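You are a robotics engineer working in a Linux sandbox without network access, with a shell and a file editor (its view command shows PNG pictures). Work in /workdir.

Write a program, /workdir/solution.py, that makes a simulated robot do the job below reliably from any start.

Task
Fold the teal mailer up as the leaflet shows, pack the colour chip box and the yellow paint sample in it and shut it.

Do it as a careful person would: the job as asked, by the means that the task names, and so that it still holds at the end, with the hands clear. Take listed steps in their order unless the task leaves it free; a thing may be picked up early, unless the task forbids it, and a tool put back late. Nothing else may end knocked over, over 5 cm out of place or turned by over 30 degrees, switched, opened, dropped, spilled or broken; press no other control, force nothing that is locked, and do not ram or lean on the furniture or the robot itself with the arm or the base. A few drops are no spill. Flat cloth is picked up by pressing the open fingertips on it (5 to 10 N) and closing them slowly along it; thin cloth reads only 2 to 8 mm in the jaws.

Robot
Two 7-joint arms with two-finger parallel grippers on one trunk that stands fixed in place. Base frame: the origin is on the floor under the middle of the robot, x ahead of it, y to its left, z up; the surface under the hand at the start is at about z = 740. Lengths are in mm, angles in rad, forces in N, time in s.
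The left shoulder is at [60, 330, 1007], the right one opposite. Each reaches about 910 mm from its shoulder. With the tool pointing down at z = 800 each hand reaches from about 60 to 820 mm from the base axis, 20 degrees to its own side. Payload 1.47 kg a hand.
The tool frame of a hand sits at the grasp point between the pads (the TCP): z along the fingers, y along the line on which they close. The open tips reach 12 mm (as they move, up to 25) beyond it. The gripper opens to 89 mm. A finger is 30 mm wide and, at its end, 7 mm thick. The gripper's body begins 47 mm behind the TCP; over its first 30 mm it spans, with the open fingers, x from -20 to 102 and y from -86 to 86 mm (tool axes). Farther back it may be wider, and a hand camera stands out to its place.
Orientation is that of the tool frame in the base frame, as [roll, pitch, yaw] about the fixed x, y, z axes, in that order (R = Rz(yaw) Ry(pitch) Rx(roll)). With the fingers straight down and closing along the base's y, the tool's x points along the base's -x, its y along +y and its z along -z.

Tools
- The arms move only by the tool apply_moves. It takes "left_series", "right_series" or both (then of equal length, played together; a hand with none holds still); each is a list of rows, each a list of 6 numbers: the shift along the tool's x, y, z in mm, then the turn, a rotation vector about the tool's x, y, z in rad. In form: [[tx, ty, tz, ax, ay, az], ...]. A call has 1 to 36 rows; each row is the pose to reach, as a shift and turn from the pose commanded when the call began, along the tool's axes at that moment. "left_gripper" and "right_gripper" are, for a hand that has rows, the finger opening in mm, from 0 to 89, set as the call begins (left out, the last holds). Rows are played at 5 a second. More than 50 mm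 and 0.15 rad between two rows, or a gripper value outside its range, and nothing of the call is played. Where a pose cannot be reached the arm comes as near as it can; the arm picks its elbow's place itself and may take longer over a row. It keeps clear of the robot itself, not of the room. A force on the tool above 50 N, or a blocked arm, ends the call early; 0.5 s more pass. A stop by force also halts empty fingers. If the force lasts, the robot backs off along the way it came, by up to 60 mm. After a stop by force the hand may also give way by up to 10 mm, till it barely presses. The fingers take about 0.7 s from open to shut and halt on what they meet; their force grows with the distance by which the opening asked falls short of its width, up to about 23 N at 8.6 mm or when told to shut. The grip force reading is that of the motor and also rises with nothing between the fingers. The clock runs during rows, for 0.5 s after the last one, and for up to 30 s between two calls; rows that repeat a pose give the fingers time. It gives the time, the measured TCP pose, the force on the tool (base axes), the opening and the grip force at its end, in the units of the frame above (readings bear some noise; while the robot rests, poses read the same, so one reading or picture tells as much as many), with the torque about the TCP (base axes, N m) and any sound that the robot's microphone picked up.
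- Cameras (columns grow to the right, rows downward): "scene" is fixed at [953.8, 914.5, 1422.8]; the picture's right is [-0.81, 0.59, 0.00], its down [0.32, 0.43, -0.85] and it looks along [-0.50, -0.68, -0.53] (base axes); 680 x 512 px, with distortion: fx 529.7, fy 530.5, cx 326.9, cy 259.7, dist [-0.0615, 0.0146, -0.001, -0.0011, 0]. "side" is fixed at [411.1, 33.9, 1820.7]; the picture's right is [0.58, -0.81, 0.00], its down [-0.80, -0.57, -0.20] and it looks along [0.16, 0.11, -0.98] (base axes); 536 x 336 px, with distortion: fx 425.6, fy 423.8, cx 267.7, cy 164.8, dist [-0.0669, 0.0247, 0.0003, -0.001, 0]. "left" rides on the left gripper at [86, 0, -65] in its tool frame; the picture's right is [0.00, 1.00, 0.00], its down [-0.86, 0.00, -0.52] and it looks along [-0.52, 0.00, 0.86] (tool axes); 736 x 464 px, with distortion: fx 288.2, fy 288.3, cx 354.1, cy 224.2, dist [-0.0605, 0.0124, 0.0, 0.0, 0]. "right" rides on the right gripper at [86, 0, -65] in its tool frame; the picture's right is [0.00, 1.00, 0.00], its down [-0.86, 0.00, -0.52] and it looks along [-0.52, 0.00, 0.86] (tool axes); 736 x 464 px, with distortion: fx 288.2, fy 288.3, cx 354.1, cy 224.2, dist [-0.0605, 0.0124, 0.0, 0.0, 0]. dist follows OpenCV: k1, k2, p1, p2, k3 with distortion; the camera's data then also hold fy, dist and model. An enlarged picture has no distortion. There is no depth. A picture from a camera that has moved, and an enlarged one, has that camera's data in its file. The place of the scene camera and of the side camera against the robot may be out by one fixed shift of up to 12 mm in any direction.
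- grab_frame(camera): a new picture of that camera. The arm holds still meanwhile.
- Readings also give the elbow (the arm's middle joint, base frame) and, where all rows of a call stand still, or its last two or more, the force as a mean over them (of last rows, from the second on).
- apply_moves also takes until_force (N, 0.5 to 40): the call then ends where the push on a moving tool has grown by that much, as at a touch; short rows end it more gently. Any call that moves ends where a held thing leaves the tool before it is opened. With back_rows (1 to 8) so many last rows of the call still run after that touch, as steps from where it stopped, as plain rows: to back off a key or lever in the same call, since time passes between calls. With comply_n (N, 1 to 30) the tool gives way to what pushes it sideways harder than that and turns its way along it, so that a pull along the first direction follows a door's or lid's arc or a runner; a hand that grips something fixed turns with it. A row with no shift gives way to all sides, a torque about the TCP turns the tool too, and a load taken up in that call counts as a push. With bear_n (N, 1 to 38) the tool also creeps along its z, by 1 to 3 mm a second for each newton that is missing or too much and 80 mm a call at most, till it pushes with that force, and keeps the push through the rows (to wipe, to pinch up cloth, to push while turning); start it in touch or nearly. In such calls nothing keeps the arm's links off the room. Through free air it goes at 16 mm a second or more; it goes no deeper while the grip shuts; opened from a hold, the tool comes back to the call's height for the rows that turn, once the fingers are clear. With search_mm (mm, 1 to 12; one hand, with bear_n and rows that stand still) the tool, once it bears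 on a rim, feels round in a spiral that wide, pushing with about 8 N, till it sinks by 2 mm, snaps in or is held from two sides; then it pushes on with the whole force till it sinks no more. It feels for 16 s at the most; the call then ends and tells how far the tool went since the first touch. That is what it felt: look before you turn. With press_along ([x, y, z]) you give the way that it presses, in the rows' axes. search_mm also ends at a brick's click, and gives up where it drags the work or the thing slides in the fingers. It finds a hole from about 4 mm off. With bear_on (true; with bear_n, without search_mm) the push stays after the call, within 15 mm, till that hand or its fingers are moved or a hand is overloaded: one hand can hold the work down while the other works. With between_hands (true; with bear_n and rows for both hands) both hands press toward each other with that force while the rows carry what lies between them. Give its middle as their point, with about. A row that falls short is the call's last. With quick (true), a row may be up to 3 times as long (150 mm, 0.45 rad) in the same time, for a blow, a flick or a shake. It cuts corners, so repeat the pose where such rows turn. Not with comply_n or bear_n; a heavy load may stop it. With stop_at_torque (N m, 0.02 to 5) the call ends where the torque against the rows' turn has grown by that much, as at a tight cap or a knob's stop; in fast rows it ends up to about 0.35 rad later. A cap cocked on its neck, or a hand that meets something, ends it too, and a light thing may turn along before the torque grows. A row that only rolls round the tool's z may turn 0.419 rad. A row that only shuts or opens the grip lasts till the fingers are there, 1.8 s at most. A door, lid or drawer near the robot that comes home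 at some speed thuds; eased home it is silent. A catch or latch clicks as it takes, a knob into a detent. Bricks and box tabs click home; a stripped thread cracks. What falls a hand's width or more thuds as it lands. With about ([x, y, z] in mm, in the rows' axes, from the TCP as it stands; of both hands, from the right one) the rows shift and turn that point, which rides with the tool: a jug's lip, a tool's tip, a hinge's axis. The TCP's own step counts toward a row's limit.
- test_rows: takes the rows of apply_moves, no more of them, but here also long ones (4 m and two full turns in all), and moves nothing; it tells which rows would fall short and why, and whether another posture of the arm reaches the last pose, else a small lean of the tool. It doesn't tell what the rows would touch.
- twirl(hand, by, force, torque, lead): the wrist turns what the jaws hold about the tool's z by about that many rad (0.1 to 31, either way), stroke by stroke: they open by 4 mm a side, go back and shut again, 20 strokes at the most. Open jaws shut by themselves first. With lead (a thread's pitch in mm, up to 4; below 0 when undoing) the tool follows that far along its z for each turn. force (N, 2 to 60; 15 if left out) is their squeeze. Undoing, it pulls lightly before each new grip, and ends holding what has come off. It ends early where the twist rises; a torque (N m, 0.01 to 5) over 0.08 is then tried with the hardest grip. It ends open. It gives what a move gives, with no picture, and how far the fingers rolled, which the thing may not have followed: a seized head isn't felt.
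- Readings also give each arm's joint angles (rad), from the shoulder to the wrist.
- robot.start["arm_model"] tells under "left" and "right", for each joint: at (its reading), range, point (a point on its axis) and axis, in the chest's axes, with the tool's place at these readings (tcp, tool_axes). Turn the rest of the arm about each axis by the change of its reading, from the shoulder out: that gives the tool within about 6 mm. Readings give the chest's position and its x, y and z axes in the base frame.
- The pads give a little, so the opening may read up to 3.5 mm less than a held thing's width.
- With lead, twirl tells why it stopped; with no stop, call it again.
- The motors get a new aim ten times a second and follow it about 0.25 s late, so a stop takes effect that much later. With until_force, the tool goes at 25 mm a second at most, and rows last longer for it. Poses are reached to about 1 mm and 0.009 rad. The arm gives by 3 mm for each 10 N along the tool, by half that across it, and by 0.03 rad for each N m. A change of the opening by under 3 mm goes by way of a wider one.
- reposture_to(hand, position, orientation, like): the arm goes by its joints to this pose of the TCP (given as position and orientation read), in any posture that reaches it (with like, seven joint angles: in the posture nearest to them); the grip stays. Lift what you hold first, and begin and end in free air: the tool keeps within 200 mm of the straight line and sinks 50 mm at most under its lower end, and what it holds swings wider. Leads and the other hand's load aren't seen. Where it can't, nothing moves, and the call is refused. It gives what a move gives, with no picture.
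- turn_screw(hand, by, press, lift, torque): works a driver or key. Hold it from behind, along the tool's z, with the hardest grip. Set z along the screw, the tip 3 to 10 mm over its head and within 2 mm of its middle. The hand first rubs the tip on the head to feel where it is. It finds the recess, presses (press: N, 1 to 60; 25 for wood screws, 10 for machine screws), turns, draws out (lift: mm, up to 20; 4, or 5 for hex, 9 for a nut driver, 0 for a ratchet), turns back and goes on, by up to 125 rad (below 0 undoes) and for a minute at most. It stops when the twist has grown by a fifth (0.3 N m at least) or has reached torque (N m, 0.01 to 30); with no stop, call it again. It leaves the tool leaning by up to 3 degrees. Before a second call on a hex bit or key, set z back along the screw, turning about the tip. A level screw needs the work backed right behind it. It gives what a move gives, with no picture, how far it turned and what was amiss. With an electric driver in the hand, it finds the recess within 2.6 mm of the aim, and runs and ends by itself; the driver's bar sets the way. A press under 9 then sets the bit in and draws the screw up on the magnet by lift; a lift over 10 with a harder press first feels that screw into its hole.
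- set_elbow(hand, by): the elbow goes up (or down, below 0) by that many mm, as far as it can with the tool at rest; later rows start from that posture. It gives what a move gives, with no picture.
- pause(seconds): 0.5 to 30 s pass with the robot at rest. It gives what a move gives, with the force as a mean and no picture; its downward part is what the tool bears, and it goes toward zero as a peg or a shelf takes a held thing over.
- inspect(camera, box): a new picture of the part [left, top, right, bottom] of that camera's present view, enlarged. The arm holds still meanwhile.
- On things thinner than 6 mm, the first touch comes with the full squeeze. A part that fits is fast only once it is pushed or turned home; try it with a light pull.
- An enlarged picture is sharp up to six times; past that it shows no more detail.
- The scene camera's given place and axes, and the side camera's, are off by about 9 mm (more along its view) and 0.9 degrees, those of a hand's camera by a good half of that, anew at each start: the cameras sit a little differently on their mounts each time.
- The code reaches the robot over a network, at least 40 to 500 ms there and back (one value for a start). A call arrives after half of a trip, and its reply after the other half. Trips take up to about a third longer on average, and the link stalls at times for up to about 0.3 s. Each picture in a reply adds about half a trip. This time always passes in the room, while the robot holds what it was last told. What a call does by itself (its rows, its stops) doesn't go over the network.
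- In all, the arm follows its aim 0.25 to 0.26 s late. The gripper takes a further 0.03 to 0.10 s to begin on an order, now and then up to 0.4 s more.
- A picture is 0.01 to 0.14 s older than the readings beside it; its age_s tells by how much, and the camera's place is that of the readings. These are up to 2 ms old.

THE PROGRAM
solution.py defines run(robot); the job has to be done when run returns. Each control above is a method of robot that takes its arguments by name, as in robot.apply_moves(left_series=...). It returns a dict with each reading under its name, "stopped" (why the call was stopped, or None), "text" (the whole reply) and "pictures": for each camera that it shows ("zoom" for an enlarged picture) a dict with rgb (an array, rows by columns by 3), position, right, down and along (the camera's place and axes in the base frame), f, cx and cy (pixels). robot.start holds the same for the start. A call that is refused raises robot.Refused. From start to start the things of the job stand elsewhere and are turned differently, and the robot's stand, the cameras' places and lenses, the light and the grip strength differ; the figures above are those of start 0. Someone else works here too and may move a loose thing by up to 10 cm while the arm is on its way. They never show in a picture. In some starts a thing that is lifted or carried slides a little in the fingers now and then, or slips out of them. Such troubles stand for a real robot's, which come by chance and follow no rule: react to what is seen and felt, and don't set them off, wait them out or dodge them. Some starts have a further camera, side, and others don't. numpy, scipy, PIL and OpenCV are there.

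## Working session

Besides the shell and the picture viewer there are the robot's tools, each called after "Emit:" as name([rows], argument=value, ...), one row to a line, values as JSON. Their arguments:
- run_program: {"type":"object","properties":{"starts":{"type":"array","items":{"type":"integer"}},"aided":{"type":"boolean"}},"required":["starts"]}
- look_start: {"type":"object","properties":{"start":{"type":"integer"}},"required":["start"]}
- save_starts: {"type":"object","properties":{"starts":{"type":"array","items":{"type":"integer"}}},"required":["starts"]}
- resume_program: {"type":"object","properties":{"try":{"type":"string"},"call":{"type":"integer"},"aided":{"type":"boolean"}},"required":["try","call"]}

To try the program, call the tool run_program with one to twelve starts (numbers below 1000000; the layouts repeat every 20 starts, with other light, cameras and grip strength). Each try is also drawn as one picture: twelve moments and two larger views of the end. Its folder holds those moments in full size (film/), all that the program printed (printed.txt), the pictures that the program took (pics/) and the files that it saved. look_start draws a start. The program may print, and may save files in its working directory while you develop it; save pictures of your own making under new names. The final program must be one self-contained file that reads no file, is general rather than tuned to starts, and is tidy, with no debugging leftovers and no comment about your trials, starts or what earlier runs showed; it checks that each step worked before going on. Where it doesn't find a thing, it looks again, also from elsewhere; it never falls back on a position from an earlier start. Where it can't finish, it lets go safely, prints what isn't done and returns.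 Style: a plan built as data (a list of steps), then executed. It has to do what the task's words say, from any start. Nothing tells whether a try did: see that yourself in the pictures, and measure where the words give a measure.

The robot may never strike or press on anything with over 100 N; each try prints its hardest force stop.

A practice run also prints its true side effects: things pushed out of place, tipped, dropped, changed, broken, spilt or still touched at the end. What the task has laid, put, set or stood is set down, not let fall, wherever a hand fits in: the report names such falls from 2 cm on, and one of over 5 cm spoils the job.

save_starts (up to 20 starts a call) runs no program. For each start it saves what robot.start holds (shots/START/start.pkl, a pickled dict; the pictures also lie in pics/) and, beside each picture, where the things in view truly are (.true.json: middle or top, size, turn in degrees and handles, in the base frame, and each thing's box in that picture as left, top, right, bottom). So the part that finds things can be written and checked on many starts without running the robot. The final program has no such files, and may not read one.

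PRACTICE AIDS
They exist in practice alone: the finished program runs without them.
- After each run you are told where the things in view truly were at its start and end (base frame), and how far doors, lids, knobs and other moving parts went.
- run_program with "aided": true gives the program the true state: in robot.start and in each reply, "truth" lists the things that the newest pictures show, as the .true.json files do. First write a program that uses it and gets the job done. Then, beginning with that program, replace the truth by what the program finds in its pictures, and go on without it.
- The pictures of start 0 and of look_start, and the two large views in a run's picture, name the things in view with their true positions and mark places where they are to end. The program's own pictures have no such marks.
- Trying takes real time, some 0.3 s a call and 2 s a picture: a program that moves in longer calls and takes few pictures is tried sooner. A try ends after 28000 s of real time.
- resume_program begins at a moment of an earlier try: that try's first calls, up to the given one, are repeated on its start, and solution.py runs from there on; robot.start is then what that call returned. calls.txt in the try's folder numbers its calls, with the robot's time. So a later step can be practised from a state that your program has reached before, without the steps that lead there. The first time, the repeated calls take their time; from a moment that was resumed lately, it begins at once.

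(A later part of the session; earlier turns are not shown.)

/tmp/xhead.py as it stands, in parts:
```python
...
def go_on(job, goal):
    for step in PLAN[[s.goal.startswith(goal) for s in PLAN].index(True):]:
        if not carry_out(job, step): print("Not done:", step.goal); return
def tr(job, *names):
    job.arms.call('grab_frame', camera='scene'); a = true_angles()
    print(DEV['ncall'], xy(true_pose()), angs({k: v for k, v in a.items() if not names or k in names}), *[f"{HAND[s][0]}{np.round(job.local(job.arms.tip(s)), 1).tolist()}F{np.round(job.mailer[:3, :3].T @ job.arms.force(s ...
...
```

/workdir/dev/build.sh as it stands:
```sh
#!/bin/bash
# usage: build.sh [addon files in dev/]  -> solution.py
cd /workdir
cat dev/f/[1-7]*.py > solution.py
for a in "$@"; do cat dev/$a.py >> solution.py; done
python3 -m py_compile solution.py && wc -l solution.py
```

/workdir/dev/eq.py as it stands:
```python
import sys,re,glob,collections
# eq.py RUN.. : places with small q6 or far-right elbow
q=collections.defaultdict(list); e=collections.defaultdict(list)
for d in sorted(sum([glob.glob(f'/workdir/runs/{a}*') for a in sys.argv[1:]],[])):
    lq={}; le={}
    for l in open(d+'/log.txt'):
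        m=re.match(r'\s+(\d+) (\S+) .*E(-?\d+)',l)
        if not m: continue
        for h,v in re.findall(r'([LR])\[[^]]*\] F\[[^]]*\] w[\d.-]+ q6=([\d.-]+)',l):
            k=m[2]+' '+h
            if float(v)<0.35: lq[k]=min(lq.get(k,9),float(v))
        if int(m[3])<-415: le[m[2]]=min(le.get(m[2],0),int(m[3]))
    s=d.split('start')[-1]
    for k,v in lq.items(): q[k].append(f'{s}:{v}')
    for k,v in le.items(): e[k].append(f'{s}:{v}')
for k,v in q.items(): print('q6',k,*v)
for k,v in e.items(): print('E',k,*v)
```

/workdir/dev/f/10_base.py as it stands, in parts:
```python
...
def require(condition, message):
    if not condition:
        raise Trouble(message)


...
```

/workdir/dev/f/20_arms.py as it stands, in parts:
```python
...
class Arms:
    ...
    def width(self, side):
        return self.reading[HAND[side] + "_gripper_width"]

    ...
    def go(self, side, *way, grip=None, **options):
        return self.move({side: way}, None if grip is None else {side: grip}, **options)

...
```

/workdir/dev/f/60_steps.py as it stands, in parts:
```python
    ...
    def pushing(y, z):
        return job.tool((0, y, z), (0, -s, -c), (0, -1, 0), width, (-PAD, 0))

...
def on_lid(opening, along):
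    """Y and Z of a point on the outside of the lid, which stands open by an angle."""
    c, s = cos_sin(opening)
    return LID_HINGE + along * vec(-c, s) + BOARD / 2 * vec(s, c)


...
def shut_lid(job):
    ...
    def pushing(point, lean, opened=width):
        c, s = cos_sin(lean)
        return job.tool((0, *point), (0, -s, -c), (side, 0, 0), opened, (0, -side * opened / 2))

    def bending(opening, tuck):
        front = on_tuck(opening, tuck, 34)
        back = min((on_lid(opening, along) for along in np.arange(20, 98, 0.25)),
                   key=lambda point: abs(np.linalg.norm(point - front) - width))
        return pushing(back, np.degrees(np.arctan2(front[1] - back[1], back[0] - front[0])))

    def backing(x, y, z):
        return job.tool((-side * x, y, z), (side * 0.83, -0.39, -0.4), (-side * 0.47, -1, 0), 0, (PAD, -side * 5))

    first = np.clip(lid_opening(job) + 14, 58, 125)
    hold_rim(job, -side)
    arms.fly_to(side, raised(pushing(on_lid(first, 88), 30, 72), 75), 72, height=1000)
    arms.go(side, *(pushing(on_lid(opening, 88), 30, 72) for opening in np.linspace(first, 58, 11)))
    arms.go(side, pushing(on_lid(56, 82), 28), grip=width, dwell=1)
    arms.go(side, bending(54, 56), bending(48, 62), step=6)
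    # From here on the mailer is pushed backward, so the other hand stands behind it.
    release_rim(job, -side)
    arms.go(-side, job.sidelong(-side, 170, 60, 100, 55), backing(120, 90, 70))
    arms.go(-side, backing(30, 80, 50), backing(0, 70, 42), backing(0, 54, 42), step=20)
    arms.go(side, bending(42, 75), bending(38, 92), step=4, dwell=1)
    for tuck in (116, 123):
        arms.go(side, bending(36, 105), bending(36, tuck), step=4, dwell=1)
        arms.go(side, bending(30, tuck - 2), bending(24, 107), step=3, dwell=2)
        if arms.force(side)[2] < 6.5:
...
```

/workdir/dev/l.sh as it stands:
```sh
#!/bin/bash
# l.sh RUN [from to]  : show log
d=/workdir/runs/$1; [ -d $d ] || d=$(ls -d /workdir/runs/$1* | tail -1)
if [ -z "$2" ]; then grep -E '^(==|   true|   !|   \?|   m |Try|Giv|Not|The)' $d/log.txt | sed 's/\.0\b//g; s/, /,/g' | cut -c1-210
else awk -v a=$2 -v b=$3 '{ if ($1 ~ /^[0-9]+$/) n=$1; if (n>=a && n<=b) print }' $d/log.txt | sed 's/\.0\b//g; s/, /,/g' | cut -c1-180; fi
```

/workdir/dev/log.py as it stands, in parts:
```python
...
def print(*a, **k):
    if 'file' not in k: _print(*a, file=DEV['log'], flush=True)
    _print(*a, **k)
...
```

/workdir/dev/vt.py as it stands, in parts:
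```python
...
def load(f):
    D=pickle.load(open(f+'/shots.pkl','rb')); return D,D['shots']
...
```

```bash
cd /workdir && python3 dev/eq.py 059 056; for r in 059_start105 059_start106 059_start109; do echo == $r; grep -n "shut the lid" runs/$r/log.txt | head -2; done; dev/l.sh 059_start105 345 385 | cut -c1-170
```

```text
q6 fly<raise_front_wall R 10:0.2 119:0.1
q6 fold_front_wall L 10:0.1 11:0.1 7:0.2 104:0.1 109:0.3 114:0.2 119:0.1
q6 fly<fold_back_wall L 10:0.3 11:0.3 13:0.3 7:0.3 8:0.3 104:0.3 105:0.3 109:0.3 115:0.3 117:0.3 118:0.3
q6 fold_back_wall L 10:0.2 11:0.1 13:0.1 6:0.3 7:0.3 8:0.3 104:0.3 105:0.3 106:0.3 112:0.3 114:0.3 115:-0.0 116:0.3 117:0.3 118:0.3 119:0.3
q6 fold_front_wall R 13:0.0 8:0.3 105:-0.3 112:0.3 115:0.3 118:0.3
q6 shut_lid R 7:-0.9
q6 unwind<stand_by R 7:-1.1
q6 hold_rim<reopen_lid R 105:0.3
q6 touch<hold_rim R 105:0.3
q6 fly<reopen_lid R 105:0.3
q6 let_go<clear_hands R 105:0.3
q6 clear_hands R 105:0.3
q6 fly<raise_front_wall L 112:0.2
q6 touch<hold_down L 112:0.2
q6 hold_down<raise_front_wall L 112:0.1
q6 scoop_front_wall<raise_front_wall L 112:0.1
q6 touch<scoop_front_wall L 112:0.1
q6 raise_front_wall<fold_front_wall L 112:0.1
q6 take<raise_front_wall L 112:0.1
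q6 shut_lid L 115:0.3
q6 touch<scoop_front_wall R 117:0.3 119:0.3
q6 hold_down<raise_front_wall R 119:0.3
q6 scoop_front_wall<raise_front_wall R 119:0.3
q6 raise_front_wall<fold_front_wall R 119:0.3
q6 take<raise_front_wall R 119:0.3
E fly<stand_by 10:-434
E shut_lid 7:-566
E unwind<stand_by 7:-537
== 059_start105
356:== shut the lid call 384 t=668 cpu=72 E-326 clicks 2 M(556.4,113.0,54.8) FW=93 BW=90 lid=56 tuck=52 Lfe=90 Lbe=90 Lh1=90 Lh2=90 Lh3=90 Lwing=90 Rfe=90 Rbe=90 Rh1=90 Rh2=90 Rh3=90 Rwing=89 | (522.5,85.1,-2.8) (518.0,9.6,89.4)
431:Not done: shut the lid.
== 059_start106
356:== shut the lid call 381 t=643 cpu=52 E-342 clicks 2 M(524.4,34.4,89.6) FW=87 BW=92 lid=84 tuck=85 Lfe=90 Lbe=90 Lh1=90 Lh2=90 Lh3=90 Lwing=88 Rfe=90 Rbe=90 Rh1=90 Rh2=90 Rh3=90 Rwing=88 | (520.9,79.0,0.3) (526.0,13.6,-1.3)
== 059_start109
366:== shut the lid call 394 t=765 cpu=53 E-344 clicks 2 M(525.2,38.2,93.4) FW=86 BW=93 lid=84 tuck=87 Lfe=90 Lbe=90 Lh1=90 Lh2=90 Lh3=90 Lwing=90 Rfe=90 Rbe=90 Rh1=90 Rh2=90 Rh3=90 Rwing=86 | (520.3,85.3,0.5) (515.3,9.0,-86.2)
  346 hold_rim<shut_lid R[-55.3,-54.6,71.6] F[0.2,-0,-0.3] w0.2 q6=0.9 E-287
  347 touch<hold_rim R[-55.9,-54.4,66.6] F[0.2,-0,0.3] w0.2 q6=0.9 E-285
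  348 hold_rim<shut_lid R[-55.7,-55.8,66.4] F[-0.9,2,5.8] w0.2 q6=0.9 E-287
   ? 349 hold_rim left share 0.73 moved(-1.5,0.4,0.1) seen err(-1.1,2.1,0.2) believed err(0.4,1.7,0.1) cpu 0.5
  350 fly<shut_lid L[120.4,5,243.6] F[-0.6,0.6,-0.8] w72 q6=1.1 R[-55.6,-55.8,66.4] F[-1.5,1,7.2] w0.2 q6=0.9 E-287
  351 fly<shut_lid L[37.3,44.8,242.7] F[-0.6,2,-0.6] w72 q6=0.6 R[-55.6,-55.8,66.4] F[-0.5,0.3,5.9] w0.2 q6=0.9 E-287
  352 fly<shut_lid L[0.4,64.5,231.2] F[0.4,0.5,0] w72 q6=0.6 R[-55.5,-55.7,66.4] F[-1.3,1.2,6.8] w0.2 q6=0.9 E-287
  353 shut_lid L[-0.1,-21.5,153.3] F[0.4,1.2,1.9] w72 q6=0.6 R[-55.5,-56.3,66.5] F[-0.6,0.4,6.3] w0.2 q6=0.9 E-287
  354 shut_lid L[-0.6,-8,147.4] F[2.5,2.8,10.5] w69 q6=0.6 R[-55.5,-56.3,66.5] F[0.3,-0.5,6.8] w0.2 q6=0.9 E-285
  355 shut_lid L[-1.1,-19.4,131.6] F[2.4,4.2,11.4] w64.3 q6=1 R[-56.5,-56.6,66.2] F[-0.4,-0.2,6.1] w0.2 q6=0.9 E-286
  356 release_rim<shut_lid L[-1.1,-19.4,131.7] F[2.1,3.9,12] w64.3 q6=1 R[-149,-53.6,100] F[0.3,-0.2,0.8] w0.2 q6=1.1 E-318
  357 shut_lid L[-1.2,-19.4,131.7] F[1.3,3.3,10.7] w64.3 q6=1 R[-114.5,104.6,64.7] F[-0.1,-0.1,0.3] w0.2 q6=1 E-310
  358 shut_lid L[-1.2,-19.4,131.7] F[0.6,3.3,11.3] w64.3 q6=1 R[5.3,68.3,36.5] F[0.3,0.2,0.1] w0.2 q6=0.8 E-264
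  359 shut_lid L[-1,-23.5,111.5] F[0.4,-2.2,17] w62.2 q6=1.3 E-264
  360 shut_lid L[-1.7,-11.5,100.7] F[-0.4,-2.4,16.4] w64.4 q6=1.2 R[3.3,75.3,29.4] F[1.2,5.2,-9.2] w0.2 q6=0.8 E-265
  361 shut_lid L[-1.3,-24.3,90.5] F[-1.3,-6.4,19.1] w62 q6=1.6 R[4.1,70.3,35] F[-0.9,2.7,-3.7] w0.2 q6=0.8 E-264
  362 shut_lid L[-1.4,-9.3,102.5] F[1.8,-3.1,21.4] w62.8 q6=1.2 R[4,73.7,31] F[-0.1,3.6,-10.1] w0.2 q6=0.8 E-266
  363 shut_lid L[-1.1,-26.1,92.8] F[-0.8,-8.2,22.5] w60.7 q6=1.6 E-263
  364 shut_lid L[-1.1,-27.2,93.1] F[-0,-7.6,27.6] w63.7 q6=1.4 E-263
  365 shut_lid L[-0.9,-30.4,92] F[0.5,-10.3,27.7] w67.4 q6=1.3 R[4.7,70.9,35.5] F[0.3,2.2,-1.6] w0.2 q6=0.8 E-263
  366 shut_lid L[-1,-31.7,93.2] F[3.4,-9.7,32.7] w70.3 q6=1.1 R[4.7,72.4,34.9] F[0.6,5.1,-1.9] w0.2 q6=0.8 E-263
  367 shut_lid L[-1.3,-26.2,87.6] F[1.4,-3.7,19.4] w88.3 q6=0.9 R[4.4,71.6,35.4] F[-0.7,4.3,-1.3] w0.2 q6=0.8 E-261
  368 shut_lid L[-1.5,-26.1,90.4] F[4.1,-5.3,31.5] w88.8 q6=0.8 R[4.3,73.2,34.1] F[-0.2,5.8,-3.2] w0.2 q6=0.8 E-270
  369 shut_lid L[0,-21.8,122.7] F[0.8,0.4,0] w58.7 q6=0.9 R[-45.1,104.6,70.1] F[-0.5,-0.8,-0.1] w0.2 q6=0.9 E-292
  370 shut_lid R[-168.5,61.1,109.2] F[0.9,-0.6,-0.4] w0.2 q6=1.1 E-325
  371 fly<stand_by L[76.8,-25.8,133.1] F[0.1,0.1,-0.2] w58.7 q6=0.9 R[-189.3,-28.7,148.5] F[-1,0.4,0.6] w0.2 q6=1.4 E-326
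   elbow left [ 231.  450. 1224.] [ 188.  345. 1277.]  [-0.1 -0.3 -0.3] time_s: 662.5 left_position: [555.5,122.2,892.9] left_orientation: [2.934,0.227,0.881]
   ! 373 stopped in row 3 (left hand): the held thing left the tool; the commanded pose is now the measured one
  373 fly<stand_by L[91,-27.3,133.3] F[0.2,-1,0.4] w0.2 q6=0.8 E-326
  374 fly<stand_by L[158.4,-27.7,145.7] F[0,0.5,0.5] w0.2 q6=1.1 E-326
   elbow left [ 217.  423. 1244.] [ 217.  369. 1259.]  [ 0.8  1.2 -0.1] time_s: 667 left_position: [563,213.7,904.4] left_orientation: [2.505,0.274,0.056]
  376 fly<stand_by L[189.2,-29,149.7] F[-0.6,0.1,-1.6] w0.2 q6=1.4 E-326
   m share 0.80 err(-1.2,0.2,0.1) cpu 16.8 Lh2+8 Rfe-5 Rh2+8
   m share 0.79 err(-1.2,-0,0.1) cpu 5.2 
== shut the lid call 384 t=668 cpu=72 E-326 clicks 2 M(556.4,113,54.8) FW=93 BW=90 lid=56 tuck=52 Lfe=90 Lbe=90 Lh1=90 Lh2=90 Lh3=90 Lwing=90 Rfe=90 Rbe=90 Rh1=90 Rh2=90 
   true M(557,114,54.8) Rh3=90 Lfe=89 Rh2=89 FW=91 Rh1=90 Rfe=89 Rbe=89 Lh1=90 Lh2=89 Lh3=90 Rwing=88 BW=91 tuck=52 lid=55 Lwing=90 Lbe=89 | (575,160,157) (533,107,-35)
  385 hold_rim<reopen_lid R[-56,-53.9,71.1] F[0,0.6,0.6] w0.2 q6=0.4 E-256
```

```bash
cd /workdir && cat dev/log.py; ls runs/059_start105 runs/059_start105/film; ls runs/059_start105/pics | tail -30
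```

```text
# ---- DEV: logging, dumps -------------------------------------------------------------------
import pickle, time as _time
DEV = dict(truth={}, shots=[], label='', job=None, elbow=0, log=open('log.txt', 'w'), seen=set(), t0=_time.process_time(), ncall=0)
SHORT = (('outer wall', 'h1'), ('wall top', 'h2'), ('inner wall', 'h3'), ('front ear', 'fe'), ('back ear', 'be'), ('front wall', 'FW'), ('back wall', 'BW'), ('tuck flap', 'tuck'), ('left ', 'L'), ('right ', 'R'))
def LOG(*a):
    print(*a, file=DEV['log'], flush=True)
def short(n):
    for a, b in SHORT: n = n.replace(a, b)
    return n
def our_name(n):
    n = n[12:].replace('lid wing', 'wing')
    return n.replace('left', '@').replace('right', 'left').replace('@', 'right')
def true_angles():
    return {our_name(k): t['now'] for k, t in DEV['truth'].items() if 'now' in t and k.startswith('teal mailer ')}
def true_pose():
    m = DEV['truth'].get('teal mailer')
    if not m: return None
    ys = [m['yaw']]
    for k, o in (('front wall', 180), ('back wall', 0), ('right outer wall', -90), ('left outer wall', 90), ('lid', 0), ('tuck flap', 0)):
        t = DEV['truth'].get('teal mailer ' + k)
        if t and t['stamp'] == m['stamp']: ys.append(m['yaw'] + wrapped(heading(t['axis']) - o - m['yaw']))
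    return lying(*m['centre'][:2], np.mean(ys))
def true_good(g):
    t = DEV['truth'].get(g.name)
    return t and lying(*t['centre'][:2], t['yaw'], t['foot_top_z'][0])
def xy(p):
    return 'None' if p is None else f"({p[0,3]:.1f},{p[1,3]:.1f},{yaw_of(p):.1f})"
def angs(a):
    return ' '.join(f"{short(k)}={v:.0f}" for k, v in a.items() if abs(v) > 3.5)
_note = Arms.note
def note(self, reply):
    _note(self, reply)
    tr = reply.get('truth')
    if tr:
        for t in (tr['things'] if isinstance(tr, dict) else tr):
            DEV['truth'][t['name']] = dict(t, stamp=DEV.get('moves', 0))
    for ln in reply.get('text', '').split('\n'):
        if ln.startswith('heard') or ('out of reach' in ln and not ln.endswith('row 1')) or (ln.startswith('stopped') and 'changed by as much' not in ln): LOG('   !', DEV['ncall'], ln[:170])
    if 'right_elbow' in reply: DEV['elbow'] = min(DEV['elbow'], reply['right_elbow'][1])
    return reply
Arms.note = note
_call = Arms.call
def call(self, control, **a):
    DEV['ncall'] += 1
    if control not in ('grab_frame', 'inspect'): DEV['moves'] = DEV.get('moves', 0) + 1
    before = self.reading
    r = _call(self, control, **a)
    job = DEV['job']
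    if control == 'set_elbow':
        LOG('   elbow', a['hand'], np.round(before[a['hand'] + '_elbow']), np.round(r[a['hand'] + '_elbow']), r['stopped'] or '', np.round(np.subtract(r[a['hand'] + '_position'], before[a['hand'] + '_position']), 1), r['text'][:90].replace('\n', ' '))
    if control == 'apply_moves' and job is not None and job.mailer is not None:
        o = ''
        for s in SIDES:
            if HAND[s] + '_series' in a or np.linalg.norm(self.force(s)) > 2.5:
                o += f" {HAND[s][0].upper()}{np.round(job.local(self.tip(s)), 1).tolist()} F{np.round(job.mailer[:3, :3].T @ self.force(s), 1).tolist()} w{self.width(s)} q6={self.joints(s)[5]:.1f}"
        import sys
        f = sys._getframe(1); names = []
        while f and f.f_code.co_name != 'carry_out':
            if f.f_code.co_name not in ('move', 'go', 'call', 'fly_to'): names.append(f.f_code.co_name)
            f = f.f_back
        LOG(f"  {DEV['ncall']} {'<'.join(names[:2])}{o} E{r['right_elbow'][1]:.0f}")
    if control == 'grab_frame':
        DEV['shots'].append(dict(label=DEV['label'], camera=a['camera'], picture=r['pictures'][a['camera']], moves=DEV['moves'] if 'moves' in DEV else 0,
                                 at=dict(self.at), width={s: self.width(s) for s in SIDES}, truth=dict(DEV['truth']), ncall=DEV['ncall'],
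                                 mailer=None if job is None else job.mailer, angles=None if job is None else dict(job.angles)))
    return r
Arms.call = call
_move = Arms.move
DEV['drift'] = open('drift.txt', 'w')
def move(self, ways, grips=None, **k):
    before = dict(self.at)
    r = _move(self, ways, grips, **k)
    for s in ways:
        print(DEV['ncall'], s, int(r), *np.round(np.r_[self.at[s][:3, 3] - self.aim[s][:3, 3], 1000 * self.aim[s][:3, :3] @ turn_between(self.aim[s], self.at[s]), self.force(s), self.at[s][:3, 3] - before[s][:3, 3]], 1), file=DEV['drift'], flush=True)
    return r
Arms.move = move
_init = Job.__init__
def init(self, robot):
    _init(self, robot); DEV['job'] = self
    DEV['start'] = dict(pictures=robot.start['pictures'], at=dict(self.arms.at), truth=dict(DEV['truth']))
Job.__init__ = init
_stock = take_stock
def take_stock(job, step):
    _stock(job, step)
    o = f"== {step.goal} call {DEV['ncall']} t={job.arms.reading['time_s']:.0f} cpu={_time.process_time() - DEV['t0']:.0f} E{DEV['elbow']:.0f} clicks {job.arms.clicks} M{xy(job.mailer)} {angs(job.angles)} | " + ' '.join(xy(p) for p in job.goods.values())
    LOG(o); DEV['elbow'] = 0
    if DEV['truth']: LOG(f"   true M{xy(true_pose())} {angs(true_angles())} | " + ' '.join(xy(true_good(g)) for g in GOODS))
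    with open(f"state_{DEV['ncall']}.pkl", 'wb') as f: pickle.dump(dict(mailer=job.mailer, angles=job.angles, goods={g.name: p for g, p in job.goods.items()}, eyes=dict(getattr(job.eyes, 'corrections', {})), goal=step.goal), f)
_refine = refine
def refine(*a, **k):
    r = _refine(*a, **k); DEV['share'] = r[1]; return r
def perr(p):
    t = true_pose()
    if t is None: return ''
    d = inverse(t) @ p
    return f"err({d[0,3]:.1f},{d[1,3]:.1f},{yaw_of(d):.1f})"
_track = Eyes.track_mailer
def track(views, mailer, angles):
    t = _time.process_time(); seen, share = _track(views, mailer, angles)
    d = inverse(mailer) @ seen
    import sys
    LOG(f"   ? {DEV['ncall']} {sys._getframe(2).f_code.co_name} {views[0].camera} share {share:.2f} moved({d[0,3]:.1f},{d[1,3]:.1f},{yaw_of(d):.1f}) seen {perr(seen)} believed {perr(mailer)} cpu {_time.process_time() - t:.1f}")
    return (mailer, 1) if DEV.get('trust') else (seen, share)
Eyes.track_mailer = staticmethod(track)
_measure = Eyes.measure_mailer
def measure(views, *a):
    t = _time.process_time()
    try:
        r = _measure(views, *a)
    except Trouble:
        LOG(f"   ! {DEV['ncall']} measure failed, share {DEV['share']:.2f}"); raise
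    ta = true_angles()
    LOG(f"   m share {DEV['share']:.2f} {perr(r.mailer)} cpu {_time.process_time() - t:.1f} " + ' '.join(f"{short(k)}{v - ta[k]:+.0f}" for k, v in r.angles.items() if k in ta and abs(v - ta[k]) > 5))
    return r
Eyes.measure_mailer = staticmethod(measure)
_carry = carry_out
def carry_out(job, step):
    DEV['label'] = step.goal
    if DEV.get('stop') and step.goal.startswith(DEV['stop']): return False
    return _carry(job, step)
_print = print
def print(*a, **k):
    if 'file' not in k: _print(*a, file=DEV['log'], flush=True)
    _print(*a, **k)
_run = run
def run(robot):
    try:
        _run(robot)
    finally:
        with open('shots.pkl', 'wb') as f: pickle.dump(dict(start=DEV.get('start'), shots=DEV['shots']), f)
runs/059_start105:
calls.txt
drift.txt
film
film.png
log.txt
pics
printed.txt
shots.pkl
solution.py
state_113.pkl
state_135.pkl
state_14.pkl
state_160.pkl
state_198.pkl
state_235.pkl
state_255.pkl
state_264.pkl
state_286.pkl
state_304.pkl
state_323.pkl
state_33.pkl
state_345.pkl
state_384.pkl
state_400.pkl
state_416.pkl
state_432.pkl
state_449.pkl
state_81.pkl

runs/059_start105/film:
00_0s.png
01_45s.png
02_79s.png
03_132s.png
04_188s.png
05_291s.png
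06_383s.png
07_503s.png
08_566s.png
09_642s.png
10_718s.png
11_799s.png
446_left.json
446_left.png
455_left.json
455_left.png
456_right.json
456_right.png
457_scene.json
457_scene.png
458_side.json
458_side.png
462_left.json
462_left.png
471_left.json
471_left.png
472_right.json
472_right.png
473_scene.json
473_scene.png
474_side.json
474_side.png
478_left.json
478_left.png
488_left.json
488_left.png
489_right.json
489_right.png
490_scene.json
490_scene.png
491_side.json
491_side.png
```

```bash
cd /workdir && for s in 112 114 105 109; do grep -E '^==' runs/059_start$s/log.txt | grep -E 'E-4[2-9]' | cut -c1-100; done; for s in 104 106 109 112 114 115 116 117 118 119 105; do echo "-- $s"; awk '/^== fold the tuck/{p=1} p' runs/059_start$s/log.txt | grep -E "^(==|   true)" | head -2 | grep -oE "(FW|BW|lid|tuck)=-?[0-9]+" | tr '\n' ' '; echo; awk '/^== fold the tuck/{p=1} p' runs/059_start$s/log.txt | grep -E " shut_lid L" | head -3 | sed 's/ R\[.*//; s/\.0\b//g; s/, /,/g'; done
```

```text
== find the mailer and the goods call 14 t=24 cpu=8 E-491 clicks 0 M(614.4,-163.1,67.1)  | (571.3,30
== find the mailer and the goods call 14 t=22 cpu=8 E-498 clicks 0 M(560.3,-96.1,-140.0)  | (459.0,1
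== find the mailer and the goods call 14 t=21 cpu=8 E-453 clicks 0 M(505.4,-39.5,-51.0)  | (513.2,26
== find the mailer and the goods call 14 t=23 cpu=8 E-427 clicks 0 M(503.7,57.1,-100.1) lid=4 Lwing=
-- 104
FW=86 BW=85 lid=-6 tuck=48 tuck=52 lid=-4 BW=84 FW=87 
  347 shut_lid L[-0.2,-21.5,153.9] F[1.1,1.7,1.9] w72.5 q6=0.6
  348 shut_lid L[0.3,-11.5,141.1] F[-1.2,0.3,1.4] w48 q6=0.6
  349 shut_lid L[0.7,-21.5,124.3] F[1,0.4,2.7] w48 q6=0.9
-- 106
FW=88 BW=91 lid=-13 tuck=52 BW=88 lid=-9 tuck=52 FW=88 
  355 shut_lid L[0.3,-22,153.9] F[-0.1,0.8,0.9] w72.4 q6=0.6
  356 shut_lid L[-0.3,-11.1,140.8] F[0.2,0.8,1.5] w47.7 q6=0.6
  357 shut_lid L[0.5,-21.6,123.6] F[0.5,0.4,1.7] w48.1 q6=0.9
-- 109
FW=87 BW=89 lid=-10 tuck=51 FW=87 BW=88 lid=-8 tuck=52 
  371 shut_lid L[-0,-21.7,153.4] F[-0.3,1.8,0.9] w72.4 q6=0.6
  372 shut_lid L[0.6,-12,140.9] F[-0.8,0.7,1.8] w47.7 q6=0.6
  373 shut_lid L[0.4,-21.6,124.6] F[0.5,-0.5,3.3] w48.1 q6=0.9
-- 112
FW=88 BW=91 lid=-13 tuck=54 tuck=53 lid=-10 BW=88 FW=88 
  344 shut_lid L[0.4,-22.5,153.5] F[-0.2,1.1,1.4] w72 q6=0.6
  345 shut_lid L[0.8,-12.3,141] F[0.3,0.7,3.1] w48.6 q6=0.6
  346 shut_lid L[0.2,-21.3,123.8] F[0.1,1.1,2.9] w48.6 q6=0.9
-- 114
FW=88 BW=89 lid=-10 tuck=51 FW=88 BW=88 lid=-9 tuck=52 
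  394 shut_lid L[-0.3,-22.7,153.5] F[0.5,0.5,2.6] w72 q6=0.6
  395 shut_lid L[-0.8,-10,141.2] F[-0.4,1.1,2.1] w48.4 q6=0.6
  396 shut_lid L[0.1,-20.9,124.8] F[-0,-0.1,2.3] w48.4 q6=0.9
-- 115
FW=89 BW=86 lid=-7 tuck=53 FW=89 BW=86 lid=-7 tuck=53 
  365 shut_lid L[-0.4,-20.5,154.4] F[-0.5,0.8,2.1] w72.4 q6=0.3
  366 shut_lid L[0.3,-10.5,140.3] F[-0.5,1.4,1.9] w47.7 q6=0.3
  367 shut_lid L[0.2,-21,124.4] F[2,0.9,2.1] w48.1 q6=0.8
-- 116
FW=87 BW=85 lid=-6 tuck=53 FW=87 BW=84 lid=-5 tuck=52 
  365 shut_lid L[-0.1,-21.8,153.9] F[0.6,1.7,1.8] w72 q6=0.5
  366 shut_lid L[0.2,-10.6,141.5] F[-1.3,1.1,2.9] w48.4 q6=0.5
  367 shut_lid L[-0,-21.4,123.9] F[1.8,0.9,2.7] w48.7 q6=0.9
-- 117
FW=90 BW=86 lid=-7 tuck=51 FW=89 BW=84 lid=-5 tuck=52 
  390 shut_lid L[0.6,-22.4,153.6] F[0.2,1.3,1.1] w72.4 q6=0.7
  391 shut_lid L[0,-11.6,141.9] F[-0.6,0.9,2.2] w48.5 q6=0.7
  392 shut_lid L[0.2,-22.2,123.8] F[-0.2,-0.1,2.3] w48.7 q6=1
-- 118
FW=89 BW=90 lid=-13 tuck=52 tuck=53 lid=-10 BW=88 FW=88 
  353 shut_lid L[0.1,-20.5,153.6] F[0.7,1.9,1.9] w72.7 q6=0.6
  354 shut_lid L[-0.9,-9.1,141] F[-0.9,0.8,1.1] w48 q6=0.6
  355 shut_lid L[0.5,-21.3,123.6] F[-0.3,-0.6,2.4] w48 q6=0.9
-- 119
FW=87 BW=91 lid=-12 tuck=52 BW=88 lid=-9 tuck=52 FW=88 
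  362 shut_lid L[0.1,-23.1,153.6] F[-0.3,0.9,1.9] w72.3 q6=0.5
  363 shut_lid L[0.1,-12.2,140.7] F[0.6,0.3,2.6] w47.5 q6=0.5
  364 shut_lid L[-0.5,-22.2,123.8] F[-0.5,-0.2,1.4] w47.8 q6=0.9
-- 105
FW=88 BW=90 lid=-12 tuck=53 FW=88 BW=88 tuck=52 lid=-9 
  353 shut_lid L[-0.1,-21.5,153.3] F[0.4,1.2,1.9] w72 q6=0.6
  354 shut_lid L[-0.6,-8,147.4] F[2.5,2.8,10.5] w69 q6=0.6
  355 shut_lid L[-1.1,-19.4,131.6] F[2.4,4.2,11.4] w64.3 q6=1
```

```bash
cd /workdir && python3 - <<'E'
import pickle
for s in (12,14,5,9):
    d=pickle.load(open(f'shots/{s}/start.pkl','rb')); print(s,d['right_elbow'],d['right_position'])
E
head -20 runs/059_start112/calls.txt | cut -c1-200; grep -l "mailer has moved" runs/*/log.txt; grep -h "not where it was\|slipped" runs/05*/log.txt | sort | uniq -c
```

```text
12 [68.1, -436.4, 1284.8] [464.2, -282.0, 1014.1]
14 [98.5, -435.4, 1281.6] [501.6, -303.0, 983.3]
5 [170.8, -492.2, 1231.2] [569.4, -344.2, 1015.6]
9 [75.5, -348.5, 1302.6] [442.8, -134.2, 1040.9]
1 6.1 s reposture_to
2 12.0 s reposture_to
3 14.1 s apply_moves
4 14.7 s grab_frame
5 15.5 s grab_frame
6 19.7 s apply_moves
7 22.6 s apply_moves
8 24.0 s apply_moves
9 24.5 s grab_frame
10 25.4 s grab_frame
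11 30.4 s grab_frame
12 31.2 s grab_frame
13 32.8 s grab_frame
14 33.6 s grab_frame
15 37.5 s apply_moves
16 38.0 s grab_frame
17 39.9 s apply_moves
18 40.4 s grab_frame
19 42.0 s apply_moves
20 45.4 s apply_moves
      7 Trying to fold up the front wall: the pad slipped off the front edge.
      2 Trying to pack the yellow paint sample: it slipped out of the fingers.
```

```bash
cd /workdir && python3 - <<'E'
p='dev/f/60_steps.py'; s=open(p).read()
old='''    arms.go(side, *(pushing(on_lid(opening, 88), 30, 72) for opening in np.linspace(first, 58, 11)))
    arms.go(side, pushing(on_lid(56, 82), 28), grip=width, dwell=1)
    arms.go(side, bending(54, 56), bending(48, 62), step=6)
'''
new='''    arms.go(side, *(pushing(on_lid(opening, 88), 30, 72) for opening in np.linspace(first, 58, 11)),
            pushing(on_lid(53, 78), 29, 72), dwell=1)
    # The hand rests while the fingers close, since a lid that rose meanwhile would put its flap between them.
    arms.go(side, grip=width, dwell=3)
    require(arms.width(side) < width + 6, "the tuck flap is caught between the fingers")
    arms.go(side, bending(48, 62), step=6)
'''
assert old in s
open(p,'w').write(s.replace(old,new))
E
dev/x.sh runs/056_start7/state_394.pkl log <<'EOF'
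tr(job,'lid','tuck flap','front wall','back wall')
go_on(job,'shut')
tr(job,'lid','tuck flap','front wall','back wall')
EOF
```

```text
1712 solution.py
```

Emit:
resume_program(try="056_start7", call=394, aided=true)

```text
start 7: the program ran to its end; ended at 723 s after 34 calls; force stops 0; side effects: none; picture: runs/060_start7/film.png
truly, at the start (base frame, mm): teal mailer middle [592.0, 101.0, 741.0], turned -172.0 degrees; colour chip box middle [547.0, -385.0, 748.0], turned 72.0 degrees; teal mailer inside top [593.0, 97.0, 743.0], turned -172.0 degrees; yellow paint sample middle [476.0, 315.0, 750.0], turned 146.0 degrees; teal mailer right lid wing middle [523.0, -71.0, 741.0], turned to 0.0 degrees (shut 90.0, open 0.0); teal mailer front wall middle [580.0, 181.0, 741.0], turned to 0.0 degrees (shut 90.0, open 0.0); teal mailer left front ear middle [682.0, 195.0, 741.0], turned to -0.0 degrees (shut 90.0, open 0.0); teal mailer right back ear middle [502.0, 8.0, 741.0], turned to 0.0 degrees (shut 90.0, open 0.0); teal mailer right front ear middle [479.0, 165.0, 741.0], turned to -0.0 degrees (shut 90.0, open 0.0); teal mailer tuck flap middle [626.0, -132.0, 741.0], turned to -0.0 degrees (shut 90.0, open 0.0); teal mailer lid middle [615.0, -57.0, 741.0], turned to -0.0 degrees (shut 90.0, open 0.0); teal mailer right inner wall middle [416.0, 75.0, 741.0], turned to -0.0 degrees (shut 90.0, open 0.0); teal mailer right wall top middle [448.0, 80.0, 741.0], turned to -0.0 degrees (shut 90.0, open 0.0); teal mailer left outer wall middle [704.0, 118.0, 741.0], turned to -0.0 degrees (shut 90.0, open 0.0); teal mailer back wall middle [604.0, 21.0, 741.0], turned to -0.0 degrees (shut 90.0, open 0.0); teal mailer right outer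 wall middle [480.0, 85.0, 741.0], turned to -0.0 degrees (shut 90.0, open 0.0)
truly, at the end (base frame, mm): teal mailer middle [529.0, 43.0, 741.0], turned 87.0 degrees; yellow paint sample middle [531.0, 248.0, 750.0], turned 156.0 degrees; teal mailer right wall top middle [533.0, 123.0, 801.0], turned to 89.1 degrees (shut 90.0, open 0.0); teal mailer left wall top middle [525.0, -37.0, 800.0], turned to 94.5 degrees (shut 90.0, open 0.0); teal mailer right outer wall middle [533.0, 126.0, 771.0], turned to 89.5 degrees (shut 90.0, open 0.0); teal mailer right front ear middle [563.0, 121.0, 771.0], turned to 89.4 degrees (shut 90.0, open 0.0); teal mailer left front ear middle [555.0, -39.0, 771.0], turned to 89.4 degrees (shut 90.0, open 0.0); teal mailer right lid wing middle [531.0, 114.0, 777.0], turned to 90.4 degrees (shut 90.0, open 0.0); teal mailer right inner wall middle [533.0, 119.0, 772.0], turned to 90.1 degrees (shut 90.0, open 0.0); teal mailer left outer wall middle [525.0, -41.0, 771.0], turned to 89.6 degrees (shut 90.0, open 0.0); teal mailer left lid wing middle [524.0, -30.0, 777.0], turned to 89.0 degrees (shut 90.0, open 0.0); teal mailer left inner wall middle [525.0, -34.0, 771.0], turned to 84.8 degrees (shut 90.0, open 0.0); teal mailer lid middle [529.0, 43.0, 798.0], turned to 91.3 degrees (shut 90.0, open 0.0); teal mailer front wall middle [582.0, 40.0, 771.0], turned to 87.2 degrees (shut 90.0, open 0.0); teal mailer tuck flap middle [578.0, 40.0, 770.0], turned to 88.2 degrees (shut 90.0, open 0.0); teal mailer back wall middle [478.0, 45.0, 771.0], turned to 91.3 degrees (shut 90.0, open 0.0)
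truly, parts that move: teal mailer right lid wing turns from 90 (shut) to 0 (open) degrees: 0 at the start, 0 to 90.4 on the way, 90.4 at the end; teal mailer front wall turns from 90 (shut) to 0 (open) degrees: 0 at the start, 0 to 89.4 on the way, 87.2 at the end; teal mailer left front ear turns from 90 (shut) to 0 (open) degrees: -0 at the start, -0 to 89.4 on the way, 89.4 at the end; teal mailer right back ear turns from 90 (shut) to 0 (open) degrees: 0 at the start, 0 to 89.5 on the way, 89.5 at the end; teal mailer right front ear turns from 90 (shut) to 0 (open) degrees: -0 at the start, -0 to 89.4 on the way, 89.4 at the end; teal mailer tuck flap turns from 90 (shut) to 0 (open) degrees: -0 at the start, -0 to 114.7 on the way, 88.2 at the end; teal mailer lid turns from 90 (shut) to 0 (open) degrees: -0 at the start, -11.7 to 91.4 on the way, 91.3 at the end; teal mailer right inner wall turns from 90 (shut) to 0 (open) degrees: -0 at the start, -0 to 90.1 on the way, 90.1 at the end
1 (528.0,40.0,87.6) tuck=54 lid=-12 l[195.0, -23.4, 146.0]F[0.3, -0.2, 0.0]w0.0 r[-184.5, -34.5, 151.3]F[-0.3, 0.3, -1.1]w0.3
34 (529.0,43.0,87.1) tuck=88 lid=91 FW=87 BW=91 l[190.2, -24.2, 150.2]F[-0.3, 0.8, 0.3]w0.0 r[-189.7, -43.5, 151.3]F[-0.5, 0.8, 0.0]w0.3
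```

```bash
cd /workdir && dev/l.sh 056_start7 | grep -A1 -E "^== (pack|make room|fold the tuck)" | cut -c1-230; grep " shut_lid L" runs/060_start7/log.txt | sed 's/ R\[.*//; s/\.0\b//g; s/, /,/g'
```

```text
== pack the yellow paint sample call 295 t=506 cpu=39 E-300 clicks 2 M(525.2,38.3,88.8) FW=91 BW=87 Lfe=90 Lbe=90 Lh1=90 Lh2=90 Lh3=90 Rfe=90 Rbe=90 Rh1=90 Rh2=90 Rh3=90 | (511.4,62.2,-0.4) (545.1,-382,71.8)
   true M(527,39,88.9) FW=90 Rfe=89 Lbe=89 Lfe=89 Lh3=89 Lh2=91 Rh1=90 BW=86 Lh1=90 Rbe=89 Rh2=90 Rh3=89 | (516,59,179) (547,-385,72)
--
== make room beside it call 305 t=522 cpu=40 E-297 clicks 2 M(525.3,38.2,88.8) FW=91 BW=87 Lfe=90 Lbe=90 Lh1=90 Lh2=90 Lh3=90 Rfe=90 Rbe=90 Rh1=90 Rh2=90 Rh3=90 | (511.4,79.4,-2.4) (545,-382.1,71.8)
   true M(527,39,88.9) FW=90 Rfe=89 Lbe=89 Lfe=89 Lh3=89 Lh2=91 Rh1=90 BW=86 Lh1=90 Rbe=89 Rh2=90 Rh3=89 | (516,77,-178) (547,-385,72)
--
== pack the colour chip box call 330 t=560 cpu=42 E-311 clicks 2 M(525.6,38.3,88.8) FW=91 BW=87 Lfe=90 Lbe=90 Lh1=90 Lh2=90 Lh3=90 Rfe=90 Rbe=90 Rh1=90 Rh2=90 Rh3=90 | (511.3,83.1,-1.9) (520.2,1.3,0.1)
   true M(528,39,88.9) FW=90 Rfe=89 Lbe=89 Lfe=89 Lh3=89 Lh2=91 Rh1=90 BW=86 Lh1=90 Rbe=89 Rh2=90 Rh3=89 | (517,77,-178) (523,17,-1)
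--
== fold the tuck flap call 394 t=666 cpu=52 E-304 clicks 2 M(530.1,36.4,88.7) FW=93 BW=89 lid=-13 tuck=52 Lfe=90 Lbe=90 Lh1=90 Lh2=90 Lh3=90 Lwing=87 Rfe=90 Rbe=90 Rh1=90 Rh2=90 Rh3=90 Rwing=90 | (518.6,80.6,0.
   true M(532,37,88.9) Lwing=88 FW=89 Rfe=89 Lbe=89 Lfe=89 tuck=53 lid=-10 Lh3=89 Lh2=90 Rh1=90 BW=87 Lh1=90 Rwing=90 Rbe=89 Rh2=90 Rh3=89 | (521,75,-178) (528,15,-1)
  9 shut_lid L[-1.6,-22.3,140.3] F[0.2,0.7,2.6] w72.9 q6=0.6
  10 shut_lid L[-0.9,-25.1,135.8] F[0.9,1.3,2.3] w48.1 q6=0.6
  11 shut_lid L[-0.8,-21.3,123.6] F[0,-0.5,2.2] w48.1 q6=1
  15 shut_lid L[-0.2,-22,98.6] F[0.9,-1.8,2.3] w48.3 q6=1.3 E-248
  16 shut_lid L[-0.1,-11.1,88.1] F[-0.1,-3.6,2.8] w48.8 q6=1.2
  17 shut_lid L[-0.5,-20.1,75.6] F[1,-0.8,2] w49.1 q6=1.5 E-245
  18 shut_lid L[-0.7,-20.5,74] F[-1.1,-3.8,4.2] w49.1 q6=1.4 E-247
  19 shut_lid L[-1.5,-22.1,69.7] F[0.8,-0.6,3.8] w48.4 q6=1.3 E-247
  20 shut_lid L[-1.8,-23.4,66.8] F[1.1,-0.8,2.9] w48.4 q6=1.1 E-246
  21 shut_lid L[-1.1,-23.1,64.3] F[-0.6,-0.1,1.8] w48 q6=0.9 E-246
  22 shut_lid L[-1,-20.4,61.3] F[-0.1,3.2,7.4] w49 q6=0.8 E-246
  23 shut_lid L[-0.6,-22,120.2] F[1.5,-0.3,-0.4] w48 q6=0.9
```

```bash
cd /workdir && dev/build.sh log
```

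```text
1691 solution.py
```

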